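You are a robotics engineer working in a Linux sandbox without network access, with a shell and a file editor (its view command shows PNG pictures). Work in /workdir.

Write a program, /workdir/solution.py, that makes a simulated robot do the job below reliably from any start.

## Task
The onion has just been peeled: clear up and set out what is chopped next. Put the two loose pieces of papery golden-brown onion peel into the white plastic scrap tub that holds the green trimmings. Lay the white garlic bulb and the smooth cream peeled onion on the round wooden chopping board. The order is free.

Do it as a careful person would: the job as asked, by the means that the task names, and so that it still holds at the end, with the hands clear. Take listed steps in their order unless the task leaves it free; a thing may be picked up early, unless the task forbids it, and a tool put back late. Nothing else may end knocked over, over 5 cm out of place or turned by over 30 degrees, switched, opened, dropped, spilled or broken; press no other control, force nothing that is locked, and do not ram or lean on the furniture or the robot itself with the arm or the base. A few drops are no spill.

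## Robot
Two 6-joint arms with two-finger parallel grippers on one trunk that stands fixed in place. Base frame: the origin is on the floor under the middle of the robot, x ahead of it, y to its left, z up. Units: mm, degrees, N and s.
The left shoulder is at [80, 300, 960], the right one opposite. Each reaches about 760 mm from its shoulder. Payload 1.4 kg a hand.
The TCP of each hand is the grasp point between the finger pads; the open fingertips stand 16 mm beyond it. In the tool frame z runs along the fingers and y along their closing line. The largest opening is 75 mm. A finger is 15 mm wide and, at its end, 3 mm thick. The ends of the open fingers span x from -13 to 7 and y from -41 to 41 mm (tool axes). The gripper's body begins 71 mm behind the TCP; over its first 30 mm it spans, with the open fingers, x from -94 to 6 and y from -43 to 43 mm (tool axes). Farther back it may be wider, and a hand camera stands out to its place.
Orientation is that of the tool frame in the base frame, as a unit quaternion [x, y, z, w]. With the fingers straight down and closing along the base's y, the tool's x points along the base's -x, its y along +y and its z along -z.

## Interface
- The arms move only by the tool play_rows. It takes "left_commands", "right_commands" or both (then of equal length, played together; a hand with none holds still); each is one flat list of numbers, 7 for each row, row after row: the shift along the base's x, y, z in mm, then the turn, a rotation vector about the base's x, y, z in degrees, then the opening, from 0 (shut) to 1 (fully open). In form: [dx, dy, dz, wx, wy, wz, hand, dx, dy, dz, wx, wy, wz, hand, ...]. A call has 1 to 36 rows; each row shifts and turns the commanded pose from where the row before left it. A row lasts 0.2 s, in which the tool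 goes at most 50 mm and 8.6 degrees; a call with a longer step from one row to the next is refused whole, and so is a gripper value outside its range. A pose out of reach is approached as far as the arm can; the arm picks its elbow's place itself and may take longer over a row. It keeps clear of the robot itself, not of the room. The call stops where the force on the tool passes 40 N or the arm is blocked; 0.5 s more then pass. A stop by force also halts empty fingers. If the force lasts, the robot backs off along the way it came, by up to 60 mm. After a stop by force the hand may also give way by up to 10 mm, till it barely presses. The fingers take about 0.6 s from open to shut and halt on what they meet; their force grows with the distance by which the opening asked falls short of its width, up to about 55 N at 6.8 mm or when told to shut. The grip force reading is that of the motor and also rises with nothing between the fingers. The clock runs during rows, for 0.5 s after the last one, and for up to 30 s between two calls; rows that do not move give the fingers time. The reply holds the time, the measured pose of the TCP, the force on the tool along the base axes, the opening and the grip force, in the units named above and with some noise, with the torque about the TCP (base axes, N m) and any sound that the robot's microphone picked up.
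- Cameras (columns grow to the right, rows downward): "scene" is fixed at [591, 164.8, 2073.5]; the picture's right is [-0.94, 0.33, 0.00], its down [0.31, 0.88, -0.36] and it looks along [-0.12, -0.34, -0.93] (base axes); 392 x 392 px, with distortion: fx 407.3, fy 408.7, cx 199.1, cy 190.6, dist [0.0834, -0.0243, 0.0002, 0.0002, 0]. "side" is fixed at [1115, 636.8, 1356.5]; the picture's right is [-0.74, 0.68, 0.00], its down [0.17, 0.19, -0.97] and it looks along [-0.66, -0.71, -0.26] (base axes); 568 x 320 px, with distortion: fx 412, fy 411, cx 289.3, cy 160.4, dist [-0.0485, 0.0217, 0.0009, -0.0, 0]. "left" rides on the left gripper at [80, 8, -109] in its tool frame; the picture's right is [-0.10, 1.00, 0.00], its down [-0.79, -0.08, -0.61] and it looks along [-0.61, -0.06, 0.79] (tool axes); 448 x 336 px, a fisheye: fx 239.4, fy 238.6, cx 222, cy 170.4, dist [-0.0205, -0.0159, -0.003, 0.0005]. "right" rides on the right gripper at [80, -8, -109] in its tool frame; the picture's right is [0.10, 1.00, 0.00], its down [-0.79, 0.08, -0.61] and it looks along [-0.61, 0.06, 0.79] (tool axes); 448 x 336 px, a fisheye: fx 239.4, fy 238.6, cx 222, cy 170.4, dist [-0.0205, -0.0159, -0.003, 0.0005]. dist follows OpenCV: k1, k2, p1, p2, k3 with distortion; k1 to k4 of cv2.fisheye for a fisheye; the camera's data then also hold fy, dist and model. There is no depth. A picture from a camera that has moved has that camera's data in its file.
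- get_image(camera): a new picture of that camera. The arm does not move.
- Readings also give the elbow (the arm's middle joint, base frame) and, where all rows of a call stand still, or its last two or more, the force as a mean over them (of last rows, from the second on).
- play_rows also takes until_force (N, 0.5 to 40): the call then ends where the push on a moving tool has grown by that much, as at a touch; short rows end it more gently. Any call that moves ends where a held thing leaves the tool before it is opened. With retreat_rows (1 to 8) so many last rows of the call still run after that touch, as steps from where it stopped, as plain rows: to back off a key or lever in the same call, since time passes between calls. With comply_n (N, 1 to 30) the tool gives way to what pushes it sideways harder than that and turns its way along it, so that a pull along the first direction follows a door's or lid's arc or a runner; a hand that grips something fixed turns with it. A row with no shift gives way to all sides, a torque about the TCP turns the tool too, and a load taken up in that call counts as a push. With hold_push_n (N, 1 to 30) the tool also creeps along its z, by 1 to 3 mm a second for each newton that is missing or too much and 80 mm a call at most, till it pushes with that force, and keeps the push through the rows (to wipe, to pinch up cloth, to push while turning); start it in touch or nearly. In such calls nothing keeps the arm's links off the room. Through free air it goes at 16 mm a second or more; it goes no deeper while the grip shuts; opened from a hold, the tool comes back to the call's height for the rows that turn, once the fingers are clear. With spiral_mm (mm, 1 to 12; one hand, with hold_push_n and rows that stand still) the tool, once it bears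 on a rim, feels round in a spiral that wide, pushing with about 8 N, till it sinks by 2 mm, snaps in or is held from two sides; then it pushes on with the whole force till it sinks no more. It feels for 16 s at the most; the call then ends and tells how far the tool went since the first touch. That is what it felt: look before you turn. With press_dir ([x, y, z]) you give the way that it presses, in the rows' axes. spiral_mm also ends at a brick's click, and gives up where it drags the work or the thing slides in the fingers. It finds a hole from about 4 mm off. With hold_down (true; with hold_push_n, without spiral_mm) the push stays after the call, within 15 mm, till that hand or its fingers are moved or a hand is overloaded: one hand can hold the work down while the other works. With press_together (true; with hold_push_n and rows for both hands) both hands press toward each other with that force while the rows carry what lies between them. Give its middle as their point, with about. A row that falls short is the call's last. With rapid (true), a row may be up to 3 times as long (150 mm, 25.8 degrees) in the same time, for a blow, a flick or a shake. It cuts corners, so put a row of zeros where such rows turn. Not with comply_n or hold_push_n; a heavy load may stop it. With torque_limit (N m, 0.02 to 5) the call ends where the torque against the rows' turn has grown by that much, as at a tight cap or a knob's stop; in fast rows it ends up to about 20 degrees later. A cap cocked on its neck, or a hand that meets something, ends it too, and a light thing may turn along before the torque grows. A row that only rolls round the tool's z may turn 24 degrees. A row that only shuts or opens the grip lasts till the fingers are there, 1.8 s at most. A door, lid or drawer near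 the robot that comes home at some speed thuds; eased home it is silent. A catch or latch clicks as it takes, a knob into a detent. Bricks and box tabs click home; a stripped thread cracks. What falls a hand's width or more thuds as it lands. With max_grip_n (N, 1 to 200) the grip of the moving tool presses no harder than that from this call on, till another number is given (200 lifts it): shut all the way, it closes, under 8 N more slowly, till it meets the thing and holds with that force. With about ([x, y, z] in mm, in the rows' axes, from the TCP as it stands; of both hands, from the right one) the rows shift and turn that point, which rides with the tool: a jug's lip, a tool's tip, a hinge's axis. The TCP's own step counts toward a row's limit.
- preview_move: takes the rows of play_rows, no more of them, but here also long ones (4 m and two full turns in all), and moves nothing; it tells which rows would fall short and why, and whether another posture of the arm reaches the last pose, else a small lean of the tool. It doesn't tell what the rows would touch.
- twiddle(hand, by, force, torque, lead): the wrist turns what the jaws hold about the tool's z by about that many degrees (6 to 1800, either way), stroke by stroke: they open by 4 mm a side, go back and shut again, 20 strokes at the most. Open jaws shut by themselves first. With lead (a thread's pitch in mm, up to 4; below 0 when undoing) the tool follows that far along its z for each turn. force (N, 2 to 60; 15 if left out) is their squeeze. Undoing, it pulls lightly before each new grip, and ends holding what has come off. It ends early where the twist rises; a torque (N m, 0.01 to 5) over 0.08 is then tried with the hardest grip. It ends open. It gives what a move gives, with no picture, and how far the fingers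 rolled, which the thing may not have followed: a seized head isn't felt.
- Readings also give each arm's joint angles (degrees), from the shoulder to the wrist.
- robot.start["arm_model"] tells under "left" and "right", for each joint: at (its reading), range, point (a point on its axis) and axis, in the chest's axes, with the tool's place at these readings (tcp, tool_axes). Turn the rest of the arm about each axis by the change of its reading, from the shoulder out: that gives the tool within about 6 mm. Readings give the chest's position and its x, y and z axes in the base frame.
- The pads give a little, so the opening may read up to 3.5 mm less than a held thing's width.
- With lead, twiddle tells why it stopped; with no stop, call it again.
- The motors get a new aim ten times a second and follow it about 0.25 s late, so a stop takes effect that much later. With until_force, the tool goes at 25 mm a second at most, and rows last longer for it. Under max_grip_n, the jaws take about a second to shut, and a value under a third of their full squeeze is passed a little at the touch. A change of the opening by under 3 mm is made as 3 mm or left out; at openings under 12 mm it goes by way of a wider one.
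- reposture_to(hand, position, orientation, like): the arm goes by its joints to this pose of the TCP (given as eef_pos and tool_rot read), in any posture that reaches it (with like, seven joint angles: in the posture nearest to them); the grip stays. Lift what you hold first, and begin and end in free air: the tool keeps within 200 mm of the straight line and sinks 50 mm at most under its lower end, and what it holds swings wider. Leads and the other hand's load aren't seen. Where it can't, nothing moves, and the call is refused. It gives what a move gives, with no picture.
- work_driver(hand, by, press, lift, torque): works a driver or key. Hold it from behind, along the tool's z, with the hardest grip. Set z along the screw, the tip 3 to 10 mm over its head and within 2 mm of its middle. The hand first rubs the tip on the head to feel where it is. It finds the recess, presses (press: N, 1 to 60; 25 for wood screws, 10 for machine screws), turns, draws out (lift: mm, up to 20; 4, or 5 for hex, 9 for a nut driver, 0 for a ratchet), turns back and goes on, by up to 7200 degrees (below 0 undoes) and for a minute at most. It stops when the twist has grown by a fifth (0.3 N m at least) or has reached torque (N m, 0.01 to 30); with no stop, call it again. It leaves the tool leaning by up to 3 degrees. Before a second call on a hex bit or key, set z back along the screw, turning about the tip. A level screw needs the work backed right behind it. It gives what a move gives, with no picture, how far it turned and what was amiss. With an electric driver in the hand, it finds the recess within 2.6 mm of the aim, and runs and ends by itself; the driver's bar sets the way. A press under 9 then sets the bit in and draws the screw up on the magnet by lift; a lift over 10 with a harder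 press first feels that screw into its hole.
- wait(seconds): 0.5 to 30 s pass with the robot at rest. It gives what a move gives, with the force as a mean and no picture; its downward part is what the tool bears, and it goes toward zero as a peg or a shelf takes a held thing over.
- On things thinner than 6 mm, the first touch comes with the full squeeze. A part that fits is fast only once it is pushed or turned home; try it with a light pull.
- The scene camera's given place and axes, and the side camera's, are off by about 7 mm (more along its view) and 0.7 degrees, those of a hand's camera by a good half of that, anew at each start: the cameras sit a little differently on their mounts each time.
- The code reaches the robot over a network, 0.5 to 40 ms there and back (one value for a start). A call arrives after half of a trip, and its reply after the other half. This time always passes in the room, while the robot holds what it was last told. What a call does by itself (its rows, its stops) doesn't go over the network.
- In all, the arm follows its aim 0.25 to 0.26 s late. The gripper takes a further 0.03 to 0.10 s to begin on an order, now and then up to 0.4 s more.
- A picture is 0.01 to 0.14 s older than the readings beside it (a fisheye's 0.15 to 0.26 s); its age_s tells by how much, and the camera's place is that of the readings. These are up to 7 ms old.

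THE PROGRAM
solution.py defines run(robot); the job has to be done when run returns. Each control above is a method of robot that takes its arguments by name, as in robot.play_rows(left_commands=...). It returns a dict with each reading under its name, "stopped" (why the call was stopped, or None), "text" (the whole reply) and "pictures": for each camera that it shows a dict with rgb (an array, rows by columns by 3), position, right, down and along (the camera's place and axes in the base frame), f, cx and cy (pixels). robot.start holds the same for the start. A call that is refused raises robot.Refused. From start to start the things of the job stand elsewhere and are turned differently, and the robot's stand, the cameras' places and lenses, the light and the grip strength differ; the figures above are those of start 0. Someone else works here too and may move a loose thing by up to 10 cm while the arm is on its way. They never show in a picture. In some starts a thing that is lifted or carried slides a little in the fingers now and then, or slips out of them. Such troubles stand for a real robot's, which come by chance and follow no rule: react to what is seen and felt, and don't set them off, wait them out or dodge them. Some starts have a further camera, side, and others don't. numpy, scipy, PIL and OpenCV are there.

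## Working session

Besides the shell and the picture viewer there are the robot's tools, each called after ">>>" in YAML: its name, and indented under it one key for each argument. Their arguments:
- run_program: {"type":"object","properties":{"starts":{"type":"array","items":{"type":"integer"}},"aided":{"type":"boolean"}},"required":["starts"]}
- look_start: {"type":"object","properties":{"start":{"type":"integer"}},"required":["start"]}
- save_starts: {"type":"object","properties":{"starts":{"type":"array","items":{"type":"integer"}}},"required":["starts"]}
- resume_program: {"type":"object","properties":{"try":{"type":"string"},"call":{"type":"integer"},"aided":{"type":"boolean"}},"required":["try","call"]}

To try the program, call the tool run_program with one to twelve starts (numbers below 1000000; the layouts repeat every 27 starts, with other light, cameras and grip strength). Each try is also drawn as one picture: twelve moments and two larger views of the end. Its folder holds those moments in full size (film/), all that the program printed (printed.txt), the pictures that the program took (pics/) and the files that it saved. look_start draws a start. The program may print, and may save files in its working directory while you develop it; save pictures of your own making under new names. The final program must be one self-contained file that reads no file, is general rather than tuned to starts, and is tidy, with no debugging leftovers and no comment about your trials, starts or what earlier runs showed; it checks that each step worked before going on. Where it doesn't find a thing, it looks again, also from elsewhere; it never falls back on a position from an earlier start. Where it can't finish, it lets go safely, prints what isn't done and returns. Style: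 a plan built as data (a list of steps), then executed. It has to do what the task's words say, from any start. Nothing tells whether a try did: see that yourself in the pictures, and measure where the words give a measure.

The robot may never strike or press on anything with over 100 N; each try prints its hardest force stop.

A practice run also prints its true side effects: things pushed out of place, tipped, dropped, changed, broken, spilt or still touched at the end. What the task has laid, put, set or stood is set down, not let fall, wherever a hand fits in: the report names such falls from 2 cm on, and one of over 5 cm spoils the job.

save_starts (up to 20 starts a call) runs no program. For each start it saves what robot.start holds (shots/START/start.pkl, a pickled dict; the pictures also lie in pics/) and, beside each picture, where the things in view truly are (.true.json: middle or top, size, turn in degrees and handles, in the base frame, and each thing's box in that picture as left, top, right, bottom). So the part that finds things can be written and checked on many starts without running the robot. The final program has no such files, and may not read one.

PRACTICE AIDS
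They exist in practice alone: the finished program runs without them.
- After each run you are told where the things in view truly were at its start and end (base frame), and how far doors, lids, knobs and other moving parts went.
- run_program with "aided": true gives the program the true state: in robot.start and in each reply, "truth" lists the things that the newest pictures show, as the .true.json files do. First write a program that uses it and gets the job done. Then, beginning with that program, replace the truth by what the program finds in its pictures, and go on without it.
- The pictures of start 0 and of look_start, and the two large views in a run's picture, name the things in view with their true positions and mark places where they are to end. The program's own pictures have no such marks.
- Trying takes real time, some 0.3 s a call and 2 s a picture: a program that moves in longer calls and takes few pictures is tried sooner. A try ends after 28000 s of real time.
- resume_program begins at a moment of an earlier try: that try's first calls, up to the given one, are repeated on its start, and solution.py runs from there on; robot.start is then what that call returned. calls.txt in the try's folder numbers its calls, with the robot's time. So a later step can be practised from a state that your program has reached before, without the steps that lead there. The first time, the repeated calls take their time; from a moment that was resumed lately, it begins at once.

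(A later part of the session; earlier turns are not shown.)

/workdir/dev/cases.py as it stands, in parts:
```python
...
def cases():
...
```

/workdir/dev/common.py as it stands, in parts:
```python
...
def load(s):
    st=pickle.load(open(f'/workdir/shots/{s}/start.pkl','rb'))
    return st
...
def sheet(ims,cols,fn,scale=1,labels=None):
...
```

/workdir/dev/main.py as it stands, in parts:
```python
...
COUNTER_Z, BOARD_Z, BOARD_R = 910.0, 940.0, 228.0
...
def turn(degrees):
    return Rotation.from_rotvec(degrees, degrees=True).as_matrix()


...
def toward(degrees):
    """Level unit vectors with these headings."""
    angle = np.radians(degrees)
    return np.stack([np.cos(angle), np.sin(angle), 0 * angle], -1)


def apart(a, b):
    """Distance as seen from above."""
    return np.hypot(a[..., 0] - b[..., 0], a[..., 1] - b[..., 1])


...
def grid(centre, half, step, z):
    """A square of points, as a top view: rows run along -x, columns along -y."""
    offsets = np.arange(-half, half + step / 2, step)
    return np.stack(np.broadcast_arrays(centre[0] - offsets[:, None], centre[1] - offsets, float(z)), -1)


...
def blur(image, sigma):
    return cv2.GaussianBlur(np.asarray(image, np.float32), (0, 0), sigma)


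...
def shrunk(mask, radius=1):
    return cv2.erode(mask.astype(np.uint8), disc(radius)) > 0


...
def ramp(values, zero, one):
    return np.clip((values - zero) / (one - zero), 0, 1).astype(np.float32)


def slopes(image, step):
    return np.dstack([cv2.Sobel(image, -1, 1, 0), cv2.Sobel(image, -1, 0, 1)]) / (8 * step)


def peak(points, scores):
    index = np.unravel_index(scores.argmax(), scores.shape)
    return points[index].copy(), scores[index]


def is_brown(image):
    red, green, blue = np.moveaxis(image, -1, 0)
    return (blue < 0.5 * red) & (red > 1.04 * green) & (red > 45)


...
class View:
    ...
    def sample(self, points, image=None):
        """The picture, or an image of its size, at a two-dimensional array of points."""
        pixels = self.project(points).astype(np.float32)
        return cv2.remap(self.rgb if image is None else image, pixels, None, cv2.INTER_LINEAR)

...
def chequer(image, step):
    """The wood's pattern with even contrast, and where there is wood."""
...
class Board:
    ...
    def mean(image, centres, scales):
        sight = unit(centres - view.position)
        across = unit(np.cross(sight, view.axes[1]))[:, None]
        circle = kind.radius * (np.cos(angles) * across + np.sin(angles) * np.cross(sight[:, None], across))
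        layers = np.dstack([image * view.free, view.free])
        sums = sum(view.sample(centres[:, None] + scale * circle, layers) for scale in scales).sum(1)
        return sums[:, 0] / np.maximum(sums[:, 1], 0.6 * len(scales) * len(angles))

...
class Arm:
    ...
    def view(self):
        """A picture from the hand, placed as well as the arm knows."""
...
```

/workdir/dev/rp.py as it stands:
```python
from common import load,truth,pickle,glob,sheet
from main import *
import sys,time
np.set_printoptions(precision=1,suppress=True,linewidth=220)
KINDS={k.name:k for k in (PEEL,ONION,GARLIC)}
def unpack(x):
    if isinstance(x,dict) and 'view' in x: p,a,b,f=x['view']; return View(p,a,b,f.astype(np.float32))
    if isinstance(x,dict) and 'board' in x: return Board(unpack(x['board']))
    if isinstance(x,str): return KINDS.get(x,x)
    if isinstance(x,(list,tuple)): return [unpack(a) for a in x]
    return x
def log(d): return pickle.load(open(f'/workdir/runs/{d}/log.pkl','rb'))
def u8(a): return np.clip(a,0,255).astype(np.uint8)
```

View /tmp/a.png

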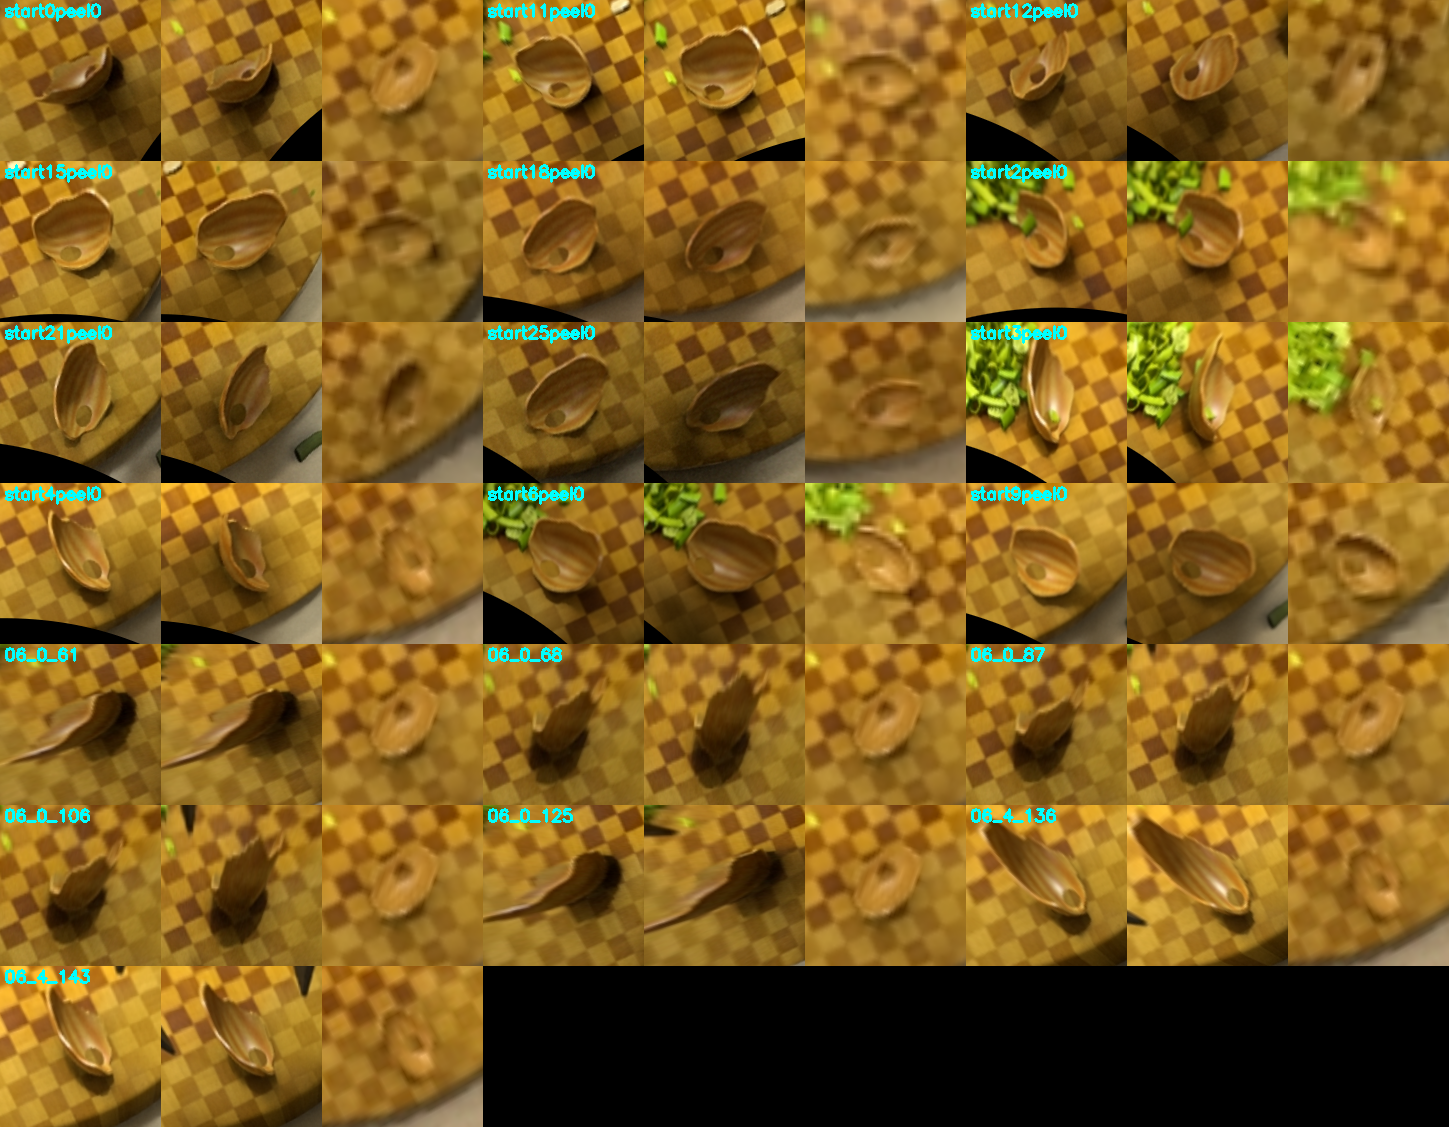

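```bash
cd /workdir/dev && cat > lat2.py <<'EOF'
from cases import *
def waves(board):
    size=2048
    spec=np.abs(np.fft.rfft2(board.pattern,(size,size)))
    k=np.stack(np.broadcast_arrays(np.fft.fftfreq(size,-2)[:,None],np.fft.rfftfreq(size,-2)),-1)
    f=np.linalg.norm(k,axis=-1)
    a=peak(k,spec*(f>1/30))[0]
    return 2*np.pi*np.array([a,[-a[1],a[0]]])
def cover(view,board,points,K,win=3.0,eps=1e-4,soft=0.8):
    step=apart(points[0,0],points[0,1])
    image=blur(view.sample(points,blur(view.rgb,0.5)),soft/step)
    sees=shrunk(view.sees(points),2)
    wood=shrunk(is_brown(image)|((image[...,0]>1.1*image[...,1])&(image[...,2]<0.65*image[...,0])),1)&sees
    grey=np.log(image[...,0]+image[...,1]+10)
    pattern=chequer(image,step)[0]*(apart(points,board.centre)<BOARD_R)
    total=0
    for k in K:
        wave=np.exp(1j*points[...,:2]@k)
        amp=blur((pattern*wave.real),30/step)-1j*blur(pattern*wave.imag,30/step)
        total=total+(wave*amp).real/(np.abs(amp)+1e-9)
    ideal=blur(np.tanh(5*total),1.0/step)
    a,b=slopes(grey,step)*wood[...,None],slopes(ideal,step)*wood[...,None]
    a=a/np.sqrt(blur((a*a).sum(-1),2/step)+eps)[...,None]
    corr=blur((a*b).sum(-1),win/step)/np.sqrt(blur((a*a).sum(-1),win/step)*blur((b*b).sum(-1),win/step)+1e-9)
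    return image,corr,wood
if __name__=='__main__':
    C=cases(); pickle.dump(C,open('/tmp/cases.pkl','wb'))
    ims=[];lab=[]
    for c in [C[i] for i in (0,1,3,4,15,16,24,25,27,28,30,39,40,46,48,49)]:
        K=waves(c['board']); print(c['tag'],2*np.pi/np.linalg.norm(K[0]),np.degrees(np.arctan2(K[0,1],K[0,0])))
        P=grid(c['around'],130,1.25,940)
        im,corr,wood=cover(c['views'][1],c['board'],P,K)
        ims+= [u8(im),u8(np.dstack([255*ramp(corr,0.7,0.2)*wood]*2+[128*~wood]))]; lab+=[c['tag'],'']
        im,corr,wood=cover(c['board'].scene,c['board'],P,K)
        ims+= [u8(np.dstack([255*ramp(corr,0.7,0.2)*wood]*2+[128*~wood]))]; lab+=['']
    sheet(ims,6,'/tmp/a.png',0.9,lab)
EOF
python3 lat2.py
```

```text
start0survey 27.207689783206813 -109.39781244855823
start0peel0 27.207689783206813 -109.39781244855823
start11survey 27.439921399660232 -109.16324577599843
start11peel0 27.439921399660232 -109.16324577599843
start2survey 27.3791653347634 -109.52501182113501
start2peel0 27.3791653347634 -109.52501182113501
start3survey 27.207689783206813 -109.39781244855823
start3peel0 27.207689783206813 -109.39781244855823
start4survey 27.326105477931954 -108.67670173219011
start4peel0 27.326105477931954 -108.67670173219011
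start6survey 27.439921399660232 -109.16324577599843
06_0_61 27.207689783206813 -109.39781244855823
06_0_68 27.207689783206813 -109.39781244855823
06_4_11 27.326105477931954 -108.67670173219011
06_4_44 27.326105477931954 -108.67670173219011
06_4_50 27.326105477931954 -108.67670173219011
```

View /tmp/a.png

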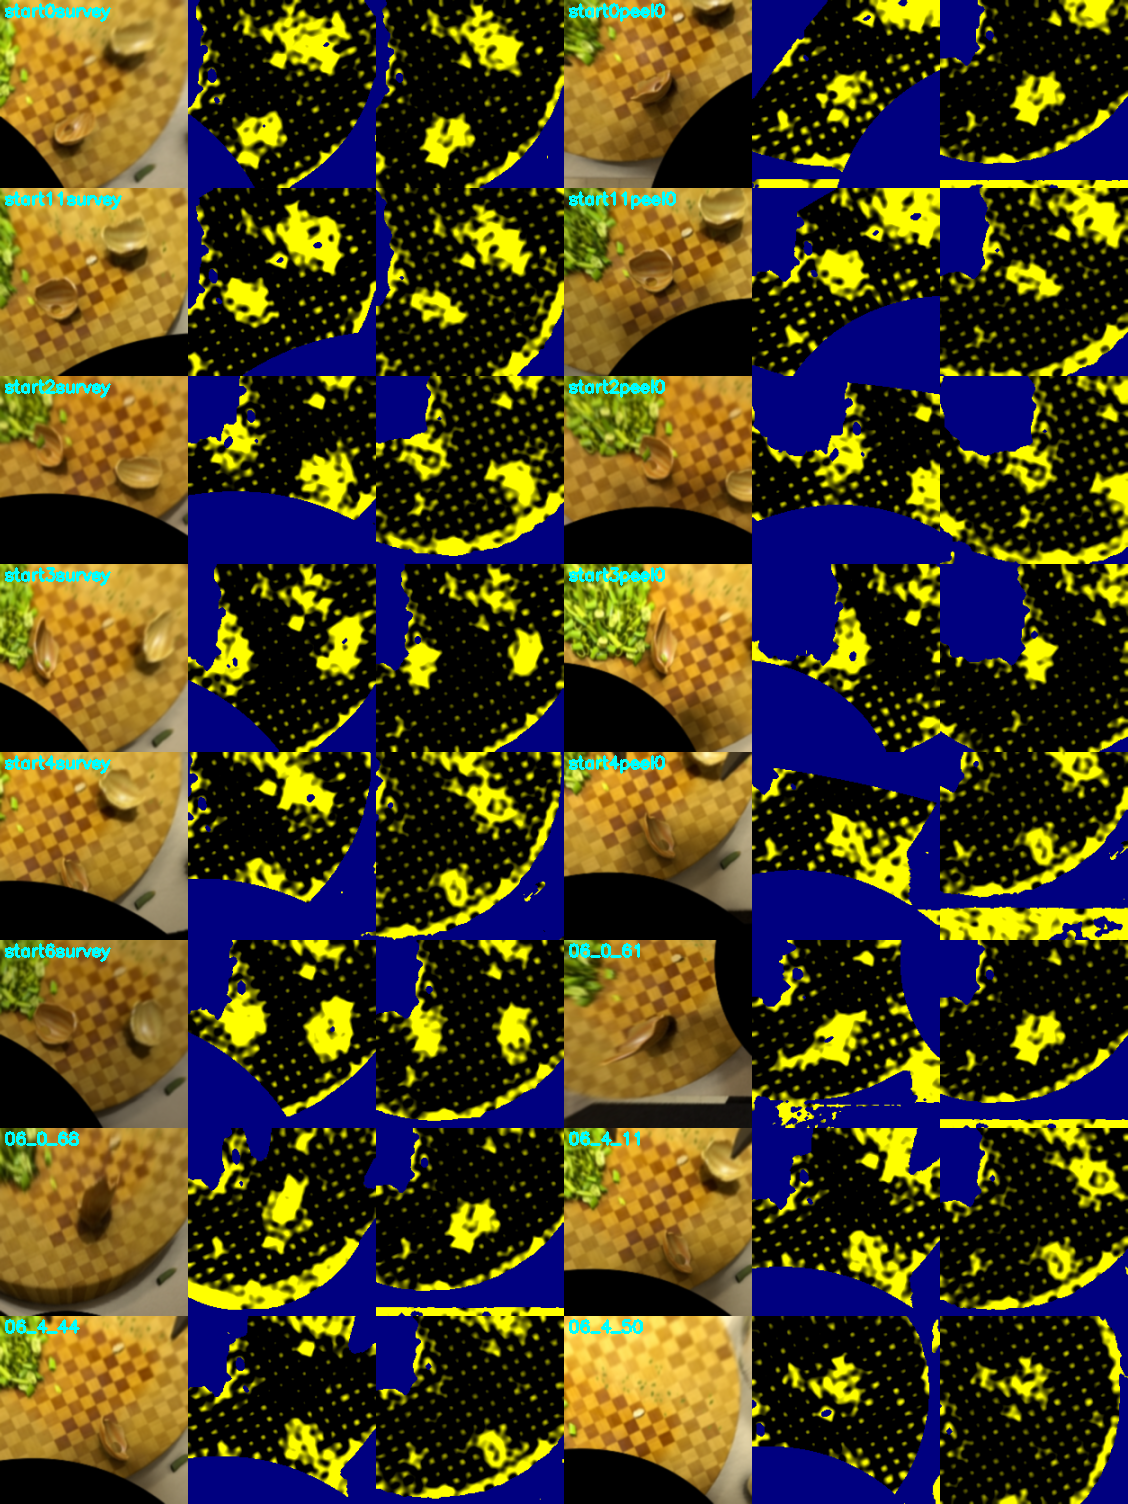

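```bash
cd /workdir/dev && cat > lat3.py <<'EOF'
from cases import *
from lat2 import waves
PAR=dict(win=4.5,eps=3e-4,soft=1.2,lo=0.25,hi=0.65,ideal=1.5,dem=30)
def covered(view,board,points,P=PAR):
    step=apart(points[0,0],points[0,1])
    image=blur(view.sample(points,blur(view.rgb,0.5)),P['soft']/step)
    sees=shrunk(view.sees(points),2)
    inside=apart(points,board.centre)<BOARD_R-4
    wood=shrunk((image[...,0]>1.04*image[...,1])&(image[...,2]<0.7*image[...,0])&sees&inside,1)
    pattern=chequer(image,step)[0]*wood
    total=0
    for k in board.waves:
        wave=np.exp(1j*points[...,:2]@k)
        amp=blur(pattern*wave.real,P['dem']/step)-1j*blur(pattern*wave.imag,P['dem']/step)
        total=total+(wave*amp).real/(np.abs(amp)+1e-9)
    a=slopes(np.log(image[...,0]+image[...,1]+10),step)*wood[...,None]
    b=slopes(blur(np.tanh(5*total),P['ideal']/step),step)*wood[...,None]
    a=a/np.sqrt(blur((a*a).sum(-1),2/step)+P['eps'])[...,None]
    dot=lambda a,b:blur((a*b).sum(-1),P['win']/step)
    corr=dot(a,b)/np.sqrt(dot(a,a)*dot(b,b)+1e-9)
    return image,(2*ramp(corr,P['hi'],P['lo'])-1)*wood
if __name__=='__main__':
    C=pickle.load(open('/tmp/cases.pkl','rb'))
    ims=[];lab=[]
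    for c in [C[i] for i in (0,1,15,24,27,28,40,46,49)]:
        c['board'].waves=waves(c['board'])
        P=grid(c['around'],130,1.5,940)
        for v in (c['views'][1],c['board'].scene):
            ims.append(u8(covered(v,c['board'],P)[0])); lab.append(c['tag'])
            for kw in ({},dict(eps=2e-5,soft=1.8,ideal=2),dict(win=6,eps=1e-4,soft=1.8,ideal=2,lo=.3,hi=.75)):
                cv=covered(v,c['board'],P,{**PAR,**kw})[1]
                ims.append(u8(np.dstack([128+127*cv]*3))); lab.append('')
    sheet(ims,8,'/tmp/a.png',0.9,lab)
EOF
python3 lat3.py
```

```text
(no output)
```

View /tmp/a.png

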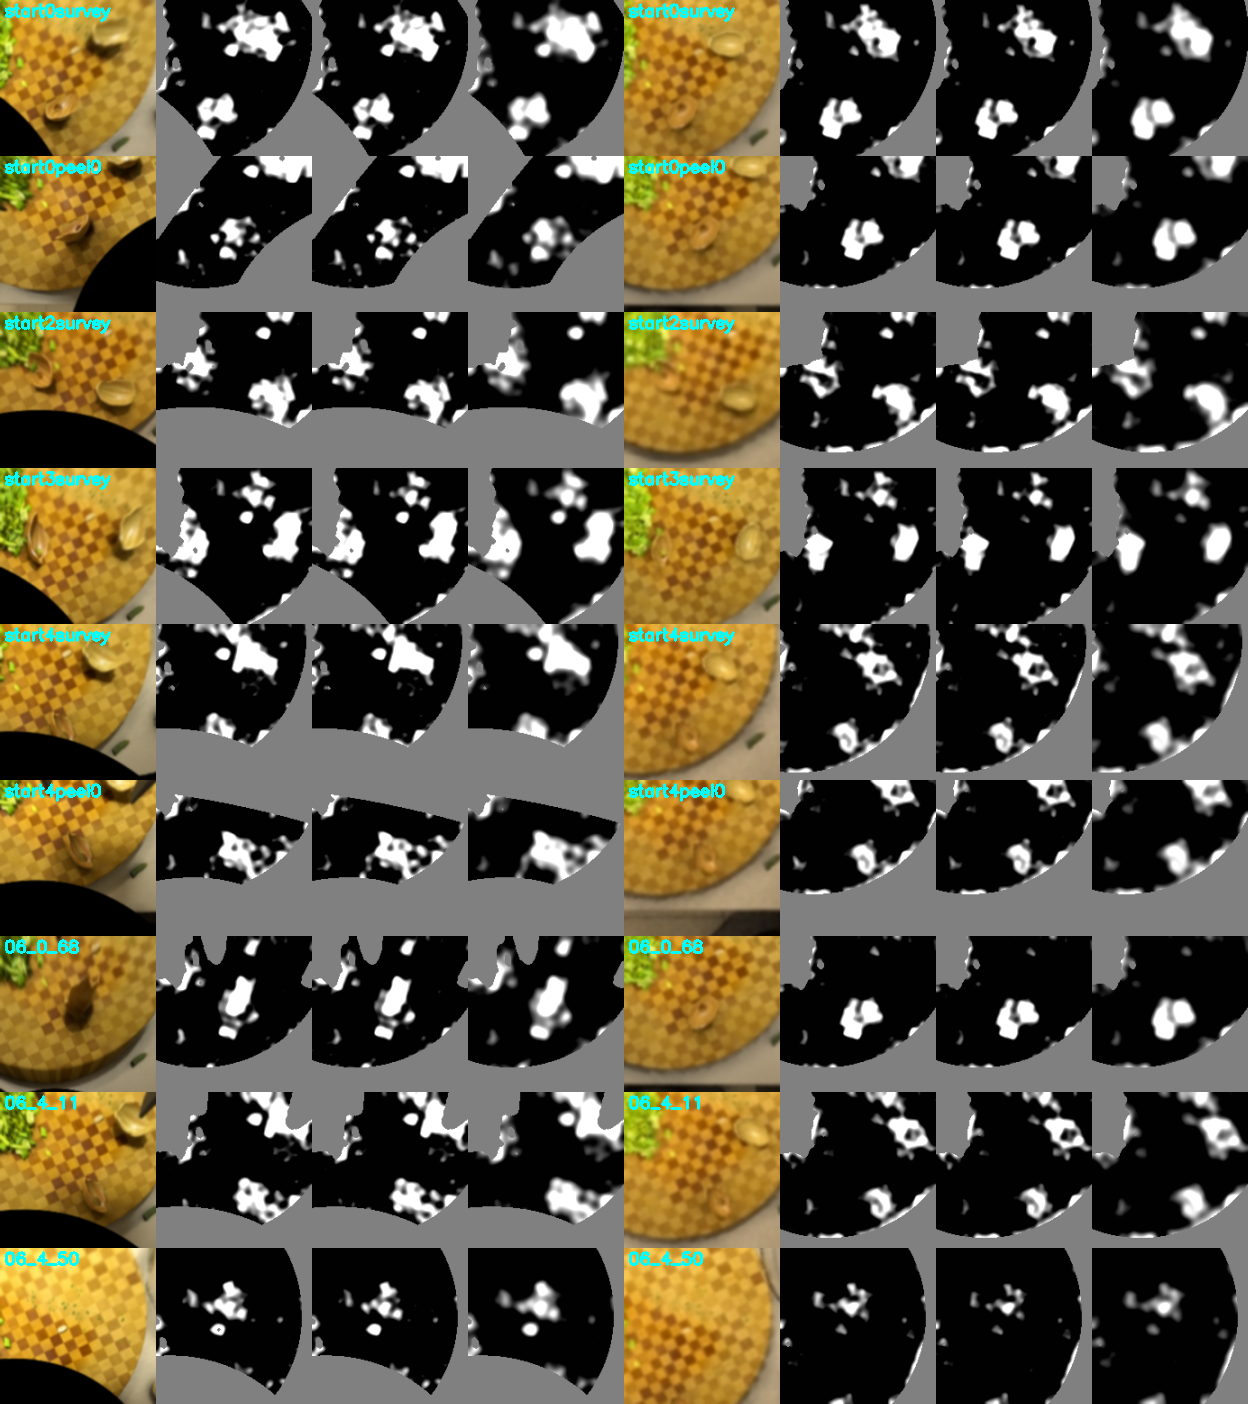

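```bash
cd /workdir/dev && cat > lat4.py <<'EOF'
from cases import *
from lat2 import waves
from lat3 import covered,PAR
HE=np.arange(0,40,3)
def volumes(views,board,points,P=PAR):
    step, size, margin = apart(points[0, 0], points[0, 1]), len(points), 36
    ground=BOARD_Z
    wide = grid(points[size // 2, size // 2], (size // 2 + margin) * step, step, ground)
    textures=[];covers=[]
    for view in views:
        image,cv=covered(view,board,wide,P); covers.append(cv.astype(np.float32))
        image = blur(view.sample(wide, blur(view.rgb, 0.5)), 1.2 / step)
        usable = shrunk(view.sees(wide) & (image[..., 0] > 0.98 * image[..., 1]), 2)
        slope = slopes(np.log(image + 12) @ np.float32([0.45, 0.45, 0.1]), step) * usable[..., None]
        textures.append(slope / np.sqrt(blur((slope * slope).sum(-1), 2.2 / step) + 1e-4)[..., None])
    def agreement(a, b): return blur((a * b).sum(-1), 2.2 / step)
    def raised(view, image, height):
        scale = 1 / (1 - height / (view.position[2] - ground))
        row, column = (points[0, 0, :2] - view.position[:2]) / step * (1 - scale) + margin
        return cv2.warpAffine(image, np.array([[scale, 0, column], [0, scale, row]]), (size, size),flags=cv2.INTER_LINEAR | cv2.WARP_INVERSE_MAP)
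    flat = [[agreement(a, b) for b in textures if b is not a] for a in textures]
    flat = [(np.max(maps, 0) + np.mean(maps, 0)) / 2 for maps in flat]
    A,F,Cv=[],[],[]
    for height in HE:
        pairs = itertools.combinations([raised(v, t, height) for v, t in zip(views, textures)], 2)
        A.append(np.mean([agreement(*pair) for pair in pairs], 0)); F.append(np.mean([raised(v, f, height) for v, f in zip(views, flat)], 0))
        Cv.append(np.mean([raised(v, f, height) for v, f in zip(views, covers)], 0))
    return np.array([A,F,Cv],np.float16)
if __name__=='__main__':
    C=pickle.load(open('/tmp/cases.pkl','rb')); out=[]
    P={**PAR,**dict(win=5,eps=1e-4,soft=1.2,ideal=2,lo=.3,hi=.8)}
    for c in C:
        c['board'].waves=waves(c['board'])
        pts=grid(c['around'],(c['half']+45)//3*3,1.5,940)
        out.append(dict(tag=c['tag'],T=c['T'],near=c['near'],around=c['around'],half=c['half'],centre=c['board'].centre,vol=volumes(c['views']+[c['board'].scene],c['board'],pts,P)))
    pickle.dump(out,open('/tmp/vols.pkl','wb'))
    # mean volume in the peel's frame
    from scipy.ndimage import map_coordinates
    ims=[]
    for tilt in (0,36):
        acc=[]
        for o in out[:36]:
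            if not o['near']: continue
            for c,yaw,t in o['T']:
                if t==tilt and apart(c,o['around'])<5:
                    g=grid((0,0),42,1.5,0)@turn([0,0,yaw]).T+c; p0=grid(o['around'],75,1.5,0)[0,0]
                    ij=np.moveaxis((p0[:2]-g[...,:2])/1.5,-1,0)
                    acc.append([[map_coordinates(l.astype(np.float32),ij,order=1) for l in v] for v in o['vol']])
        m=np.mean(acc,0); print(len(acc))
        for k in range(1,13): ims.append(u8(np.dstack([128+400*m[0,k]]*3)))
        for k in range(1,13): ims.append(u8(np.dstack([128+127*m[2,k]]*3)))
    sheet(ims,12,'/tmp/a.png',2,[str(3*k) for k in range(1,13)]*4)
EOF
time python3 lat4.py
```

```text
12
12
real	0m25.185s
user	0m21.001s
sys	0m1.807s
```

View /tmp/a.png

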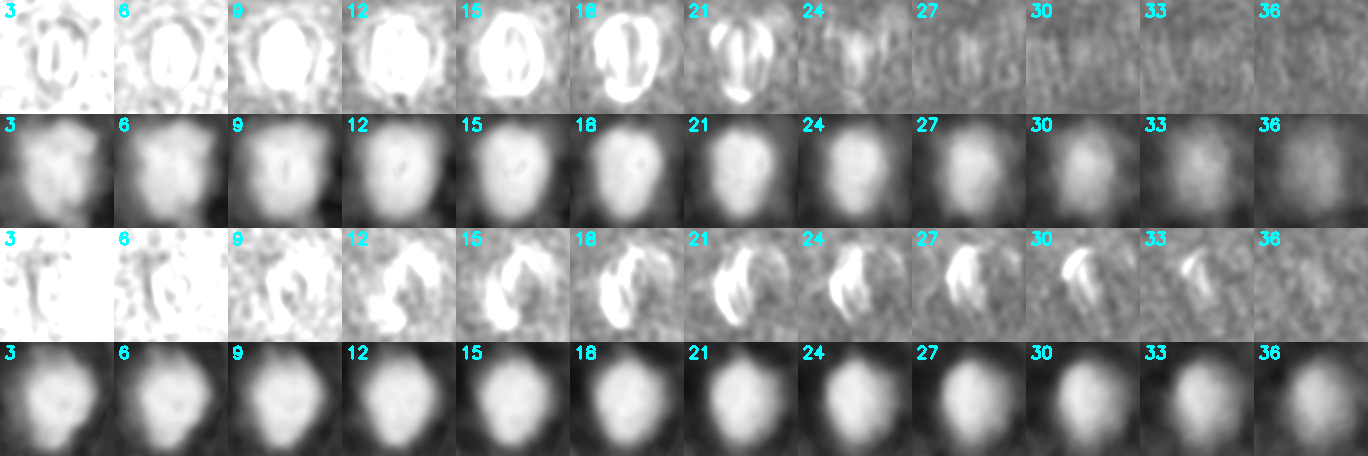

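```bash
cd /workdir/dev && cat > lat5.py <<'EOF'
from cases import *
O=pickle.load(open('/tmp/vols.pkl','rb'))
def shell2(lean,size,pitch=0,lift=1):
    around, below = np.meshgrid(np.arange(0, 360, 10), np.radians([0, 5, 14, 28, 42, 56]))
    points = toward(around) * np.cos(below)[..., None] - np.sin(below)[..., None] * [0, 0, 1]
    points = (points.reshape(-1, 3) * size) @ turn([lean, 0, 0]).T@turn([0,pitch,0]).T
    return points - [0, (points[:, 1].max() + points[:, 1].min()) / 2, points[:, 2].min() - (lift if lean else 3)]
def fit(o,layers,shapes,stop=-0.05):
    step, reach, pad = 1.5, 12, 38
    points=grid(o['around'],(o['half']+45)//3*3,step,940)
    promise = blur(layers[2:9].mean(0), 9 / step)
    promise=np.where((apart(points,o['centre'])<BOARD_R) & (apart(points, o['around']) < o['half']),promise,-9)
    layers = np.pad(layers, ((0, 0), (pad, pad), (pad, pad)))
    found=[]
    while promise.max()>stop and len(found)<6:
        i, j = np.unravel_index(promise.argmax(), promise.shape)
        windows = np.lib.stride_tricks.sliding_window_view(layers[:, i:i + 2 * pad + 1, j:j + 2 * pad + 1], (2 * reach + 1,) * 2, (1, 2))
        places = grid(points[i, j], reach * step, step, 940); fits=[]
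        for heading,lean,shape in shapes:
            rows, columns, levels = np.round(shape / [-step, -step, 3] + [pad - reach, pad - reach, 0]).astype(int).T
            place, score = peak(places, windows[np.minimum(levels,len(layers)-1), rows, columns].mean(0))
            fits.append((score,place,heading,lean))
        found.append(max(fits,key=lambda f:f[0]))
        promise[(apart(points, points[i, j]) < 25) | (apart(points, found[-1][1]) < 35)]=-9
    found.sort(key=lambda f:-f[0])
    return [f for k,f in enumerate(found) if all(apart(f[1],g[1])>42 for g in found[:k])]
def test(post,forms,verbose=False):
    shapes=[(h,f[0],shell2(*f)@turn([0,0,h]).T) for f in forms for h in range(0,360 if f[0]%180 else 180,10)]
    E={}; FP=[]
    for o in O:
        found=fit(o,post(*o['vol'].astype(np.float32)),shapes)
        for c,yaw,t in o['T']:
            if apart(c,o['around'])>o['half']-(0 if o['near'] else 30): continue
            f=[f for f in found if apart(f[1],c)<25]
            if not f: print('   missed',o['tag'],t,apart(c,o['around'])); continue
            f=f[0]; e=(turn([0,0,-yaw])@(f[1]-c))[:2]
            E.setdefault((o['near'],t>0),[]).append([*e,(f[2]-yaw+90)%180-90,100*f[0]])
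            if verbose: print(o['tag'],t,np.array(E[(o['near'],t>0)][-1]),f[3])
        FP+=[(round(100*float(f[0])),o['tag']) for f in found if all(apart(f[1],c)>25 for c,_,_ in o['T'])]
    for k in sorted(E):
        a=np.array(E[k]); print('  near' if k[0] else '  surv','brown' if k[1] else 'gold ',len(a),'mean',a.mean(0),'sd',a.std(0),'low',np.sort(a[:,3])[:3])
    print('  FP',sorted(FP)[::-1][:4])
if __name__=='__main__':
    S=(29,19,17); forms=[(l,S) for l in (0,25,45,180)]
    for g in (0,0.15,0.3,0.6):
        print('gamma',g); test(lambda A,F,C:maximum_filter(A-F,(3,1,1))+g*C,forms)
    print('no flat'); test(lambda A,F,C:maximum_filter(A-0.5*F,(3,1,1))+0.3*C,forms)
EOF
time python3 lat5.py
```

```text
gamma 0
   missed start12survey 36 51.915797210483056
   missed start4survey 36 64.85560885536424
   missed 06_4_11 36 57.77542730261716
   missed 06_4_44 36 57.77542730261716
   missed 06_4_114 36 57.38466694161429
  surv gold  13 mean [ 0.  -0.6 -1.8 25.2] sd [ 2.7  2.4 10.5  3.3] low [17.5 22.2 22.4]
  surv brown 14 mean [ -0.6  -0.4 -11.6  13.5] sd [2.9 1.7 6.7 4.1] low [8.4 8.7 9.1]
  near gold  14 mean [ 0.8 -0.9 -2.4 26.7] sd [2.2 2.2 8.  3.6] low [19.2 22.2 22.9]
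  near brown 19 mean [ -0.7  -1.7 -10.6  12.3] sd [2.5 2.4 5.  5.2] low [4.9 5.1 5.8]
  FP [(8, 'start2survey'), (8, 'start12survey'), (4, 'start21survey'), (3, 'start9survey')]
gamma 0.15
   missed 06_4_11 36 57.77542730261716
   missed 06_4_44 36 57.77542730261716
   missed 06_4_114 36 57.38466694161429
  surv gold  13 mean [ 0.1 -0.4 -3.3 36.3] sd [2.5 2.  8.5 4. ] low [28.  28.8 34.2]
  surv brown 16 mean [ -1.5  -0.5 -11.6  21.4] sd [6.2 2.1 9.2 7. ] low [ 1.6 15.1 15.8]
  near gold  14 mean [ 0.6 -0.5 -2.4 37.7] sd [1.8 2.  7.1 4. ] low [30.6 30.8 33.1]
  near brown 19 mean [ -0.3  -1.6 -11.2  22.3] sd [2.3 2.3 5.5 6.5] low [12.3 13.  13.2]
  FP [(13, 'start2survey'), (9, 'start21survey'), (9, 'start12survey'), (4, 'start18survey')]
gamma 0.3
  surv gold  13 mean [ 0.2 -0.7 -4.8 47.6] sd [2.3 1.9 8.  5.3] low [35.5 38.5 43.7]
  surv brown 19 mean [ -0.4  -1.3 -11.6  29.9] sd [2.2 2.4 7.1 7.3] low [12.2 21.5 21.8]
  near gold  14 mean [ 0.7 -0.7 -2.4 48.9] sd [1.8 1.9 7.1 4.7] low [38.8 42.1 44.2]
  near brown 19 mean [ -0.7  -1.9 -10.1  32.3] sd [2.1 2.4 7.1 7.8] low [20.1 20.8 20.9]
  FP [(17, 'start2survey'), (10, 'start12survey'), (5, '06_4_178'), (4, 'start9survey')]
gamma 0.6
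  surv gold  13 mean [ 0.2 -0.3  2.1 71.1] sd [ 3.   1.9 26.5  7.8] low [53.9 60.  63. ]
  surv brown 19 mean [ -0.3  -1.4 -11.1  49.4] sd [ 1.9  3.8  9.6 10. ] low [25.7 34.6 41.1]
  near gold  14 mean [ 0.6 -0.6 -1.6 71.3] sd [1.8 1.9 8.4 6.5] low [56.1 64.9 66.4]
  near brown 19 mean [-1.  -1.8 -9.6 52.9] sd [ 1.8  2.5  8.3 10.8] low [36.3 36.7 36.8]
  FP [(13, 'start12survey'), (7, 'start18survey'), (7, '06_4_50'), (7, '06_4_178')]
no flat
  surv gold  13 mean [ 0.6 -0.6 -3.3 65.7] sd [2.4 2.  5.6 4.8] low [56.9 58.4 61.4]
  surv brown 19 mean [ -0.2  -1.9 -12.1  46.7] sd [ 1.8  2.9  8.1 10.5] low [25.  27.4 40.5]
  near gold  14 mean [ 0.5 -0.6 -2.4 62.4] sd [1.9 2.  7.1 5.4] low [53.  56.2 56.3]
  near brown 19 mean [ 0.8 -1.6 -5.4 48.6] sd [ 5.5  4.1 15.1  9.1] low [36.9 37.  37.4]
  FP [(17, '06_4_171'), (16, 'start25survey'), (16, 'start21survey'), (16, 'start15survey')]
real	0m12.745s
user	0m12.003s
sys	0m0.206s
```

```bash
cd /workdir/dev && cat > lat6.py <<'EOF'
from lat5 import *
S=(29,19,17); S2=(28,18,16)
for name,forms in dict(base=[(l,S) for l in (0,25,45,180)],small=[(l,S2) for l in (0,25,45,180)],
    pitch=[(0,S),(20,S),(40,S),(40,S,-15),(40,S,15),(180,S)],deep=[(0,S),(25,S),(45,(29,19,20)),(70,S),(180,S)]).items():
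    print(name); test(lambda A,F,C:maximum_filter(A-F,(3,1,1))+0.45*C,forms)
print('dil'); test(lambda A,F,C:maximum_filter(A-F,3)+0.45*C,[(l,S) for l in (0,25,45,180)])
print('0.8F'); test(lambda A,F,C:maximum_filter(A-.8*F,(3,1,1))+0.45*C,[(l,S) for l in (0,25,45,180)],True)
EOF
python3 lat6.py | awk 'NR<40 || /06_|FP|mean|start(2|3|12|4)[sp]/'
```

```text
base
  surv gold  13 mean [ 0.1 -0.3  0.5 59.2] sd [ 2.7  1.9 24.   6.9] low [42.9 49.1 53.3]
  surv brown 19 mean [ -0.4  -1.7 -12.1  39.6] sd [2.  2.8 8.1 8.6] low [18.7 28.  31.3]
  near gold  14 mean [ 0.7 -0.7 -2.4 60.1] sd [1.8 1.9 7.1 5.6] low [47.3 53.5 55.3]
  near brown 19 mean [ -0.6  -1.7 -10.1  42.5] sd [2.1 2.4 8.  9.3] low [28.5 28.6 28.8]
  FP [(11, 'start12survey'), (6, 'start18survey'), (6, '06_4_50'), (6, '06_4_178')]
small
  surv gold  13 mean [-0.1 -0.7  0.5 60.6] sd [ 3.2  2.1 27.9  5.7] low [48.  53.8 55.2]
  surv brown 19 mean [ -0.1  -0.9 -11.6  43.1] sd [1.7 2.7 6.6 8.7] low [20.7 30.1 34.6]
  near gold  14 mean [ 0.3 -0.5 -4.5 62. ] sd [2.5 2.1 9.8 5.1] low [48.9 57.8 58.6]
  near brown 19 mean [ -0.7  -1.1 -10.6  46.1] sd [2.5 2.7 5.9 8.7] low [32.7 33.4 33.4]
  FP [(12, 'start12survey'), (6, 'start18survey'), (6, '06_4_50'), (6, '06_4_178')]
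pitch
  surv gold  13 mean [ 0.3 -0.9 -0.2 59.4] sd [ 3.   1.6 21.7  6. ] low [47.1 49.2 53.3]
  surv brown 19 mean [-1.7 -1.7  0.  42.8] sd [1.9 2.7 6.9 8.9] low [19.5 30.2 32.4]
  near gold  14 mean [ 0.6 -0.5  0.5 60.1] sd [ 2.   2.  12.2  5.4] low [47.7 53.5 56. ]
  near brown 19 mean [-0.9 -1.5 -4.8 44.9] sd [2.3 2.5 6.7 8.2] low [32.  32.7 34.4]
  FP [(11, 'start12survey'), (7, 'start18survey'), (6, 'start4survey'), (6, '06_4_178')]
deep
  surv gold  13 mean [ 0.1 -0.3  0.5 59.2] sd [ 2.7  1.9 24.   6.9] low [42.9 49.1 53.3]
  surv brown 19 mean [ -1.   -2.2 -10.   37.1] sd [ 1.5  3.  10.3  8.7] low [16.8 28.8 30.4]
  near gold  14 mean [ 0.7 -0.7 -2.4 60.1] sd [1.8 1.9 7.1 5.6] low [47.3 53.5 55.3]
  near brown 19 mean [-0.9 -2.3 -9.6 41.1] sd [2.2 2.  8.5 9.3] low [27.1 28.6 28.8]
  FP [(12, 'start12survey'), (6, 'start18survey'), (6, '06_4_50'), (6, '06_4_178')]
dil
  surv gold  13 mean [ 0.2 -0.5  2.8 67. ] sd [ 3.   1.6 26.5  6.6] low [51.7 57.9 60.9]
  surv brown 19 mean [  0.1  -0.9 -11.6  47.9] sd [1.9 3.9 8.3 9. ] low [24.5 33.2 40. ]
  near gold  14 mean [ 0.6 -0.3 -2.4 68.1] sd [2.2 1.8 8.  5.3] low [54.8 62.8 63.9]
  near brown 19 mean [ -0.4  -1.6 -11.2  51.1] sd [2.2 2.5 7.8 9.5] low [36.6 36.7 36.8]
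  FP [(16, 'start12survey'), (8, 'start18survey'), (8, '06_4_50'), (8, '06_4_178')]
0.8F
start0survey 36 [  3.9   0.  -20.   48.3] 45
start0survey 0 [ 2.5 -1.5  0.  70. ] 0
start0peel0 36 [ -1.    1.1 -20.   39.5] 45
start0peel1 0 [ 3.  -1.5  0.  62.4] 0
start11survey 36 [ -1.2  -2.7 -23.   57.1] 25
start11survey 0 [ -1.5   2.5 -10.   74. ] 0
start11peel0 36 [ -2.8  -1.9 -23.   57.7] 25
start11peel1 0 [ -1.5   3.  -10.   70.9] 0
start12survey 36 [  2.1  -6.8 -15.   40. ] 45
start12survey 0 [ 4.2 -4.9 -5.  56.8] 0
start12peel0 36 [ -2.2  -6.  -15.   35.4] 45
start12peel1 0 [ 3.2 -5.3 -5.  59. ] 0
start2survey 36 [ -3.1  -2.6 -23.   46.3] 25
start2survey 0 [-2.2  0.6 -9.  67.3] 25
start2peel0 36 [ -3.1  -3.3 -23.   47.4] 25
start2peel1 0 [-1.5 -0.3 -9.  69. ] 25
start3survey 36 [-0.1 -1.  -8.  59.9] 45
start3survey 0 [-0.6  1.9  6.  69.5] 25
start3peel0 36 [-0.2 -1.5 -8.  54.2] 45
start3peel1 0 [ 0.   0.   6.  63.8] 25
start4survey 36 [-1.9 -8.1  2.  24. ] 45
start4survey 0 [ 1.8 -0.   3.  72. ] 25
start4peel0 36 [-1.6 -4.5  2.  44.8] 45
start4peel1 0 [ 1.3  0.8 13.  71.6] 25
06_0_11 36 [  2.9   0.5 -20.   42.7] 45
06_0_21 0 [  3.5  -1.  -10.   62.2] 0
06_0_54 36 [ -0.2   1.8 -20.   45.9] 45
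06_0_61 36 [ -0.2   1.8 -10.   52.1] 45
06_0_68 36 [  1.7  -0.5 -10.   33.7] 25
06_0_80 36 [ -0.2   1.8 -20.   43.2] 45
06_0_87 36 [  0.6  -1.5 -10.   33.7] 25
06_0_99 36 [ -0.2   1.8 -20.   43.6] 45
06_0_106 36 [11.5  1.9 30.  34.6] 180
06_0_125 36 [  1.9   1.6 -20.   48.4] 45
06_4_11 36 [-2.1 -3.5 -8.  42.5] 45
06_4_11 0 [ 2.2  0.3  3.  69. ] 25
06_4_18 0 [ 1.8 -1.8 -7.  58.6] 0
06_4_44 36 [-0.9 -4.4 -8.  38.9] 45
06_4_114 36 [-1.5 -5.2 -8.  43.2] 45
06_4_136 36 [-2.7 -6.7  2.  48.6] 25
06_4_143 36 [-1.8 -5.6  2.  44.9] 45
  surv gold  13 mean [ 0.2 -0.3  0.5 66. ] sd [ 2.6  2.  23.5  6.4] low [50.8 56.8 60.8]
  surv brown 19 mean [ -0.3  -1.8 -12.1  46. ] sd [2.  2.9 8.1 9.5] low [24.  30.3 38.9]
  near gold  14 mean [ 0.6 -0.7 -3.1 65.2] sd [1.9 1.9 7.4 5.6] low [54.4 58.6 59. ]
  near brown 19 mean [-0.6 -2.1 -7.5 48.6] sd [ 3.4  2.6 12.1  9.5] low [33.7 33.7 34.6]
  FP [(11, 'start12survey'), (7, 'start18survey'), (6, '06_4_178'), (5, 'start4survey')]
```

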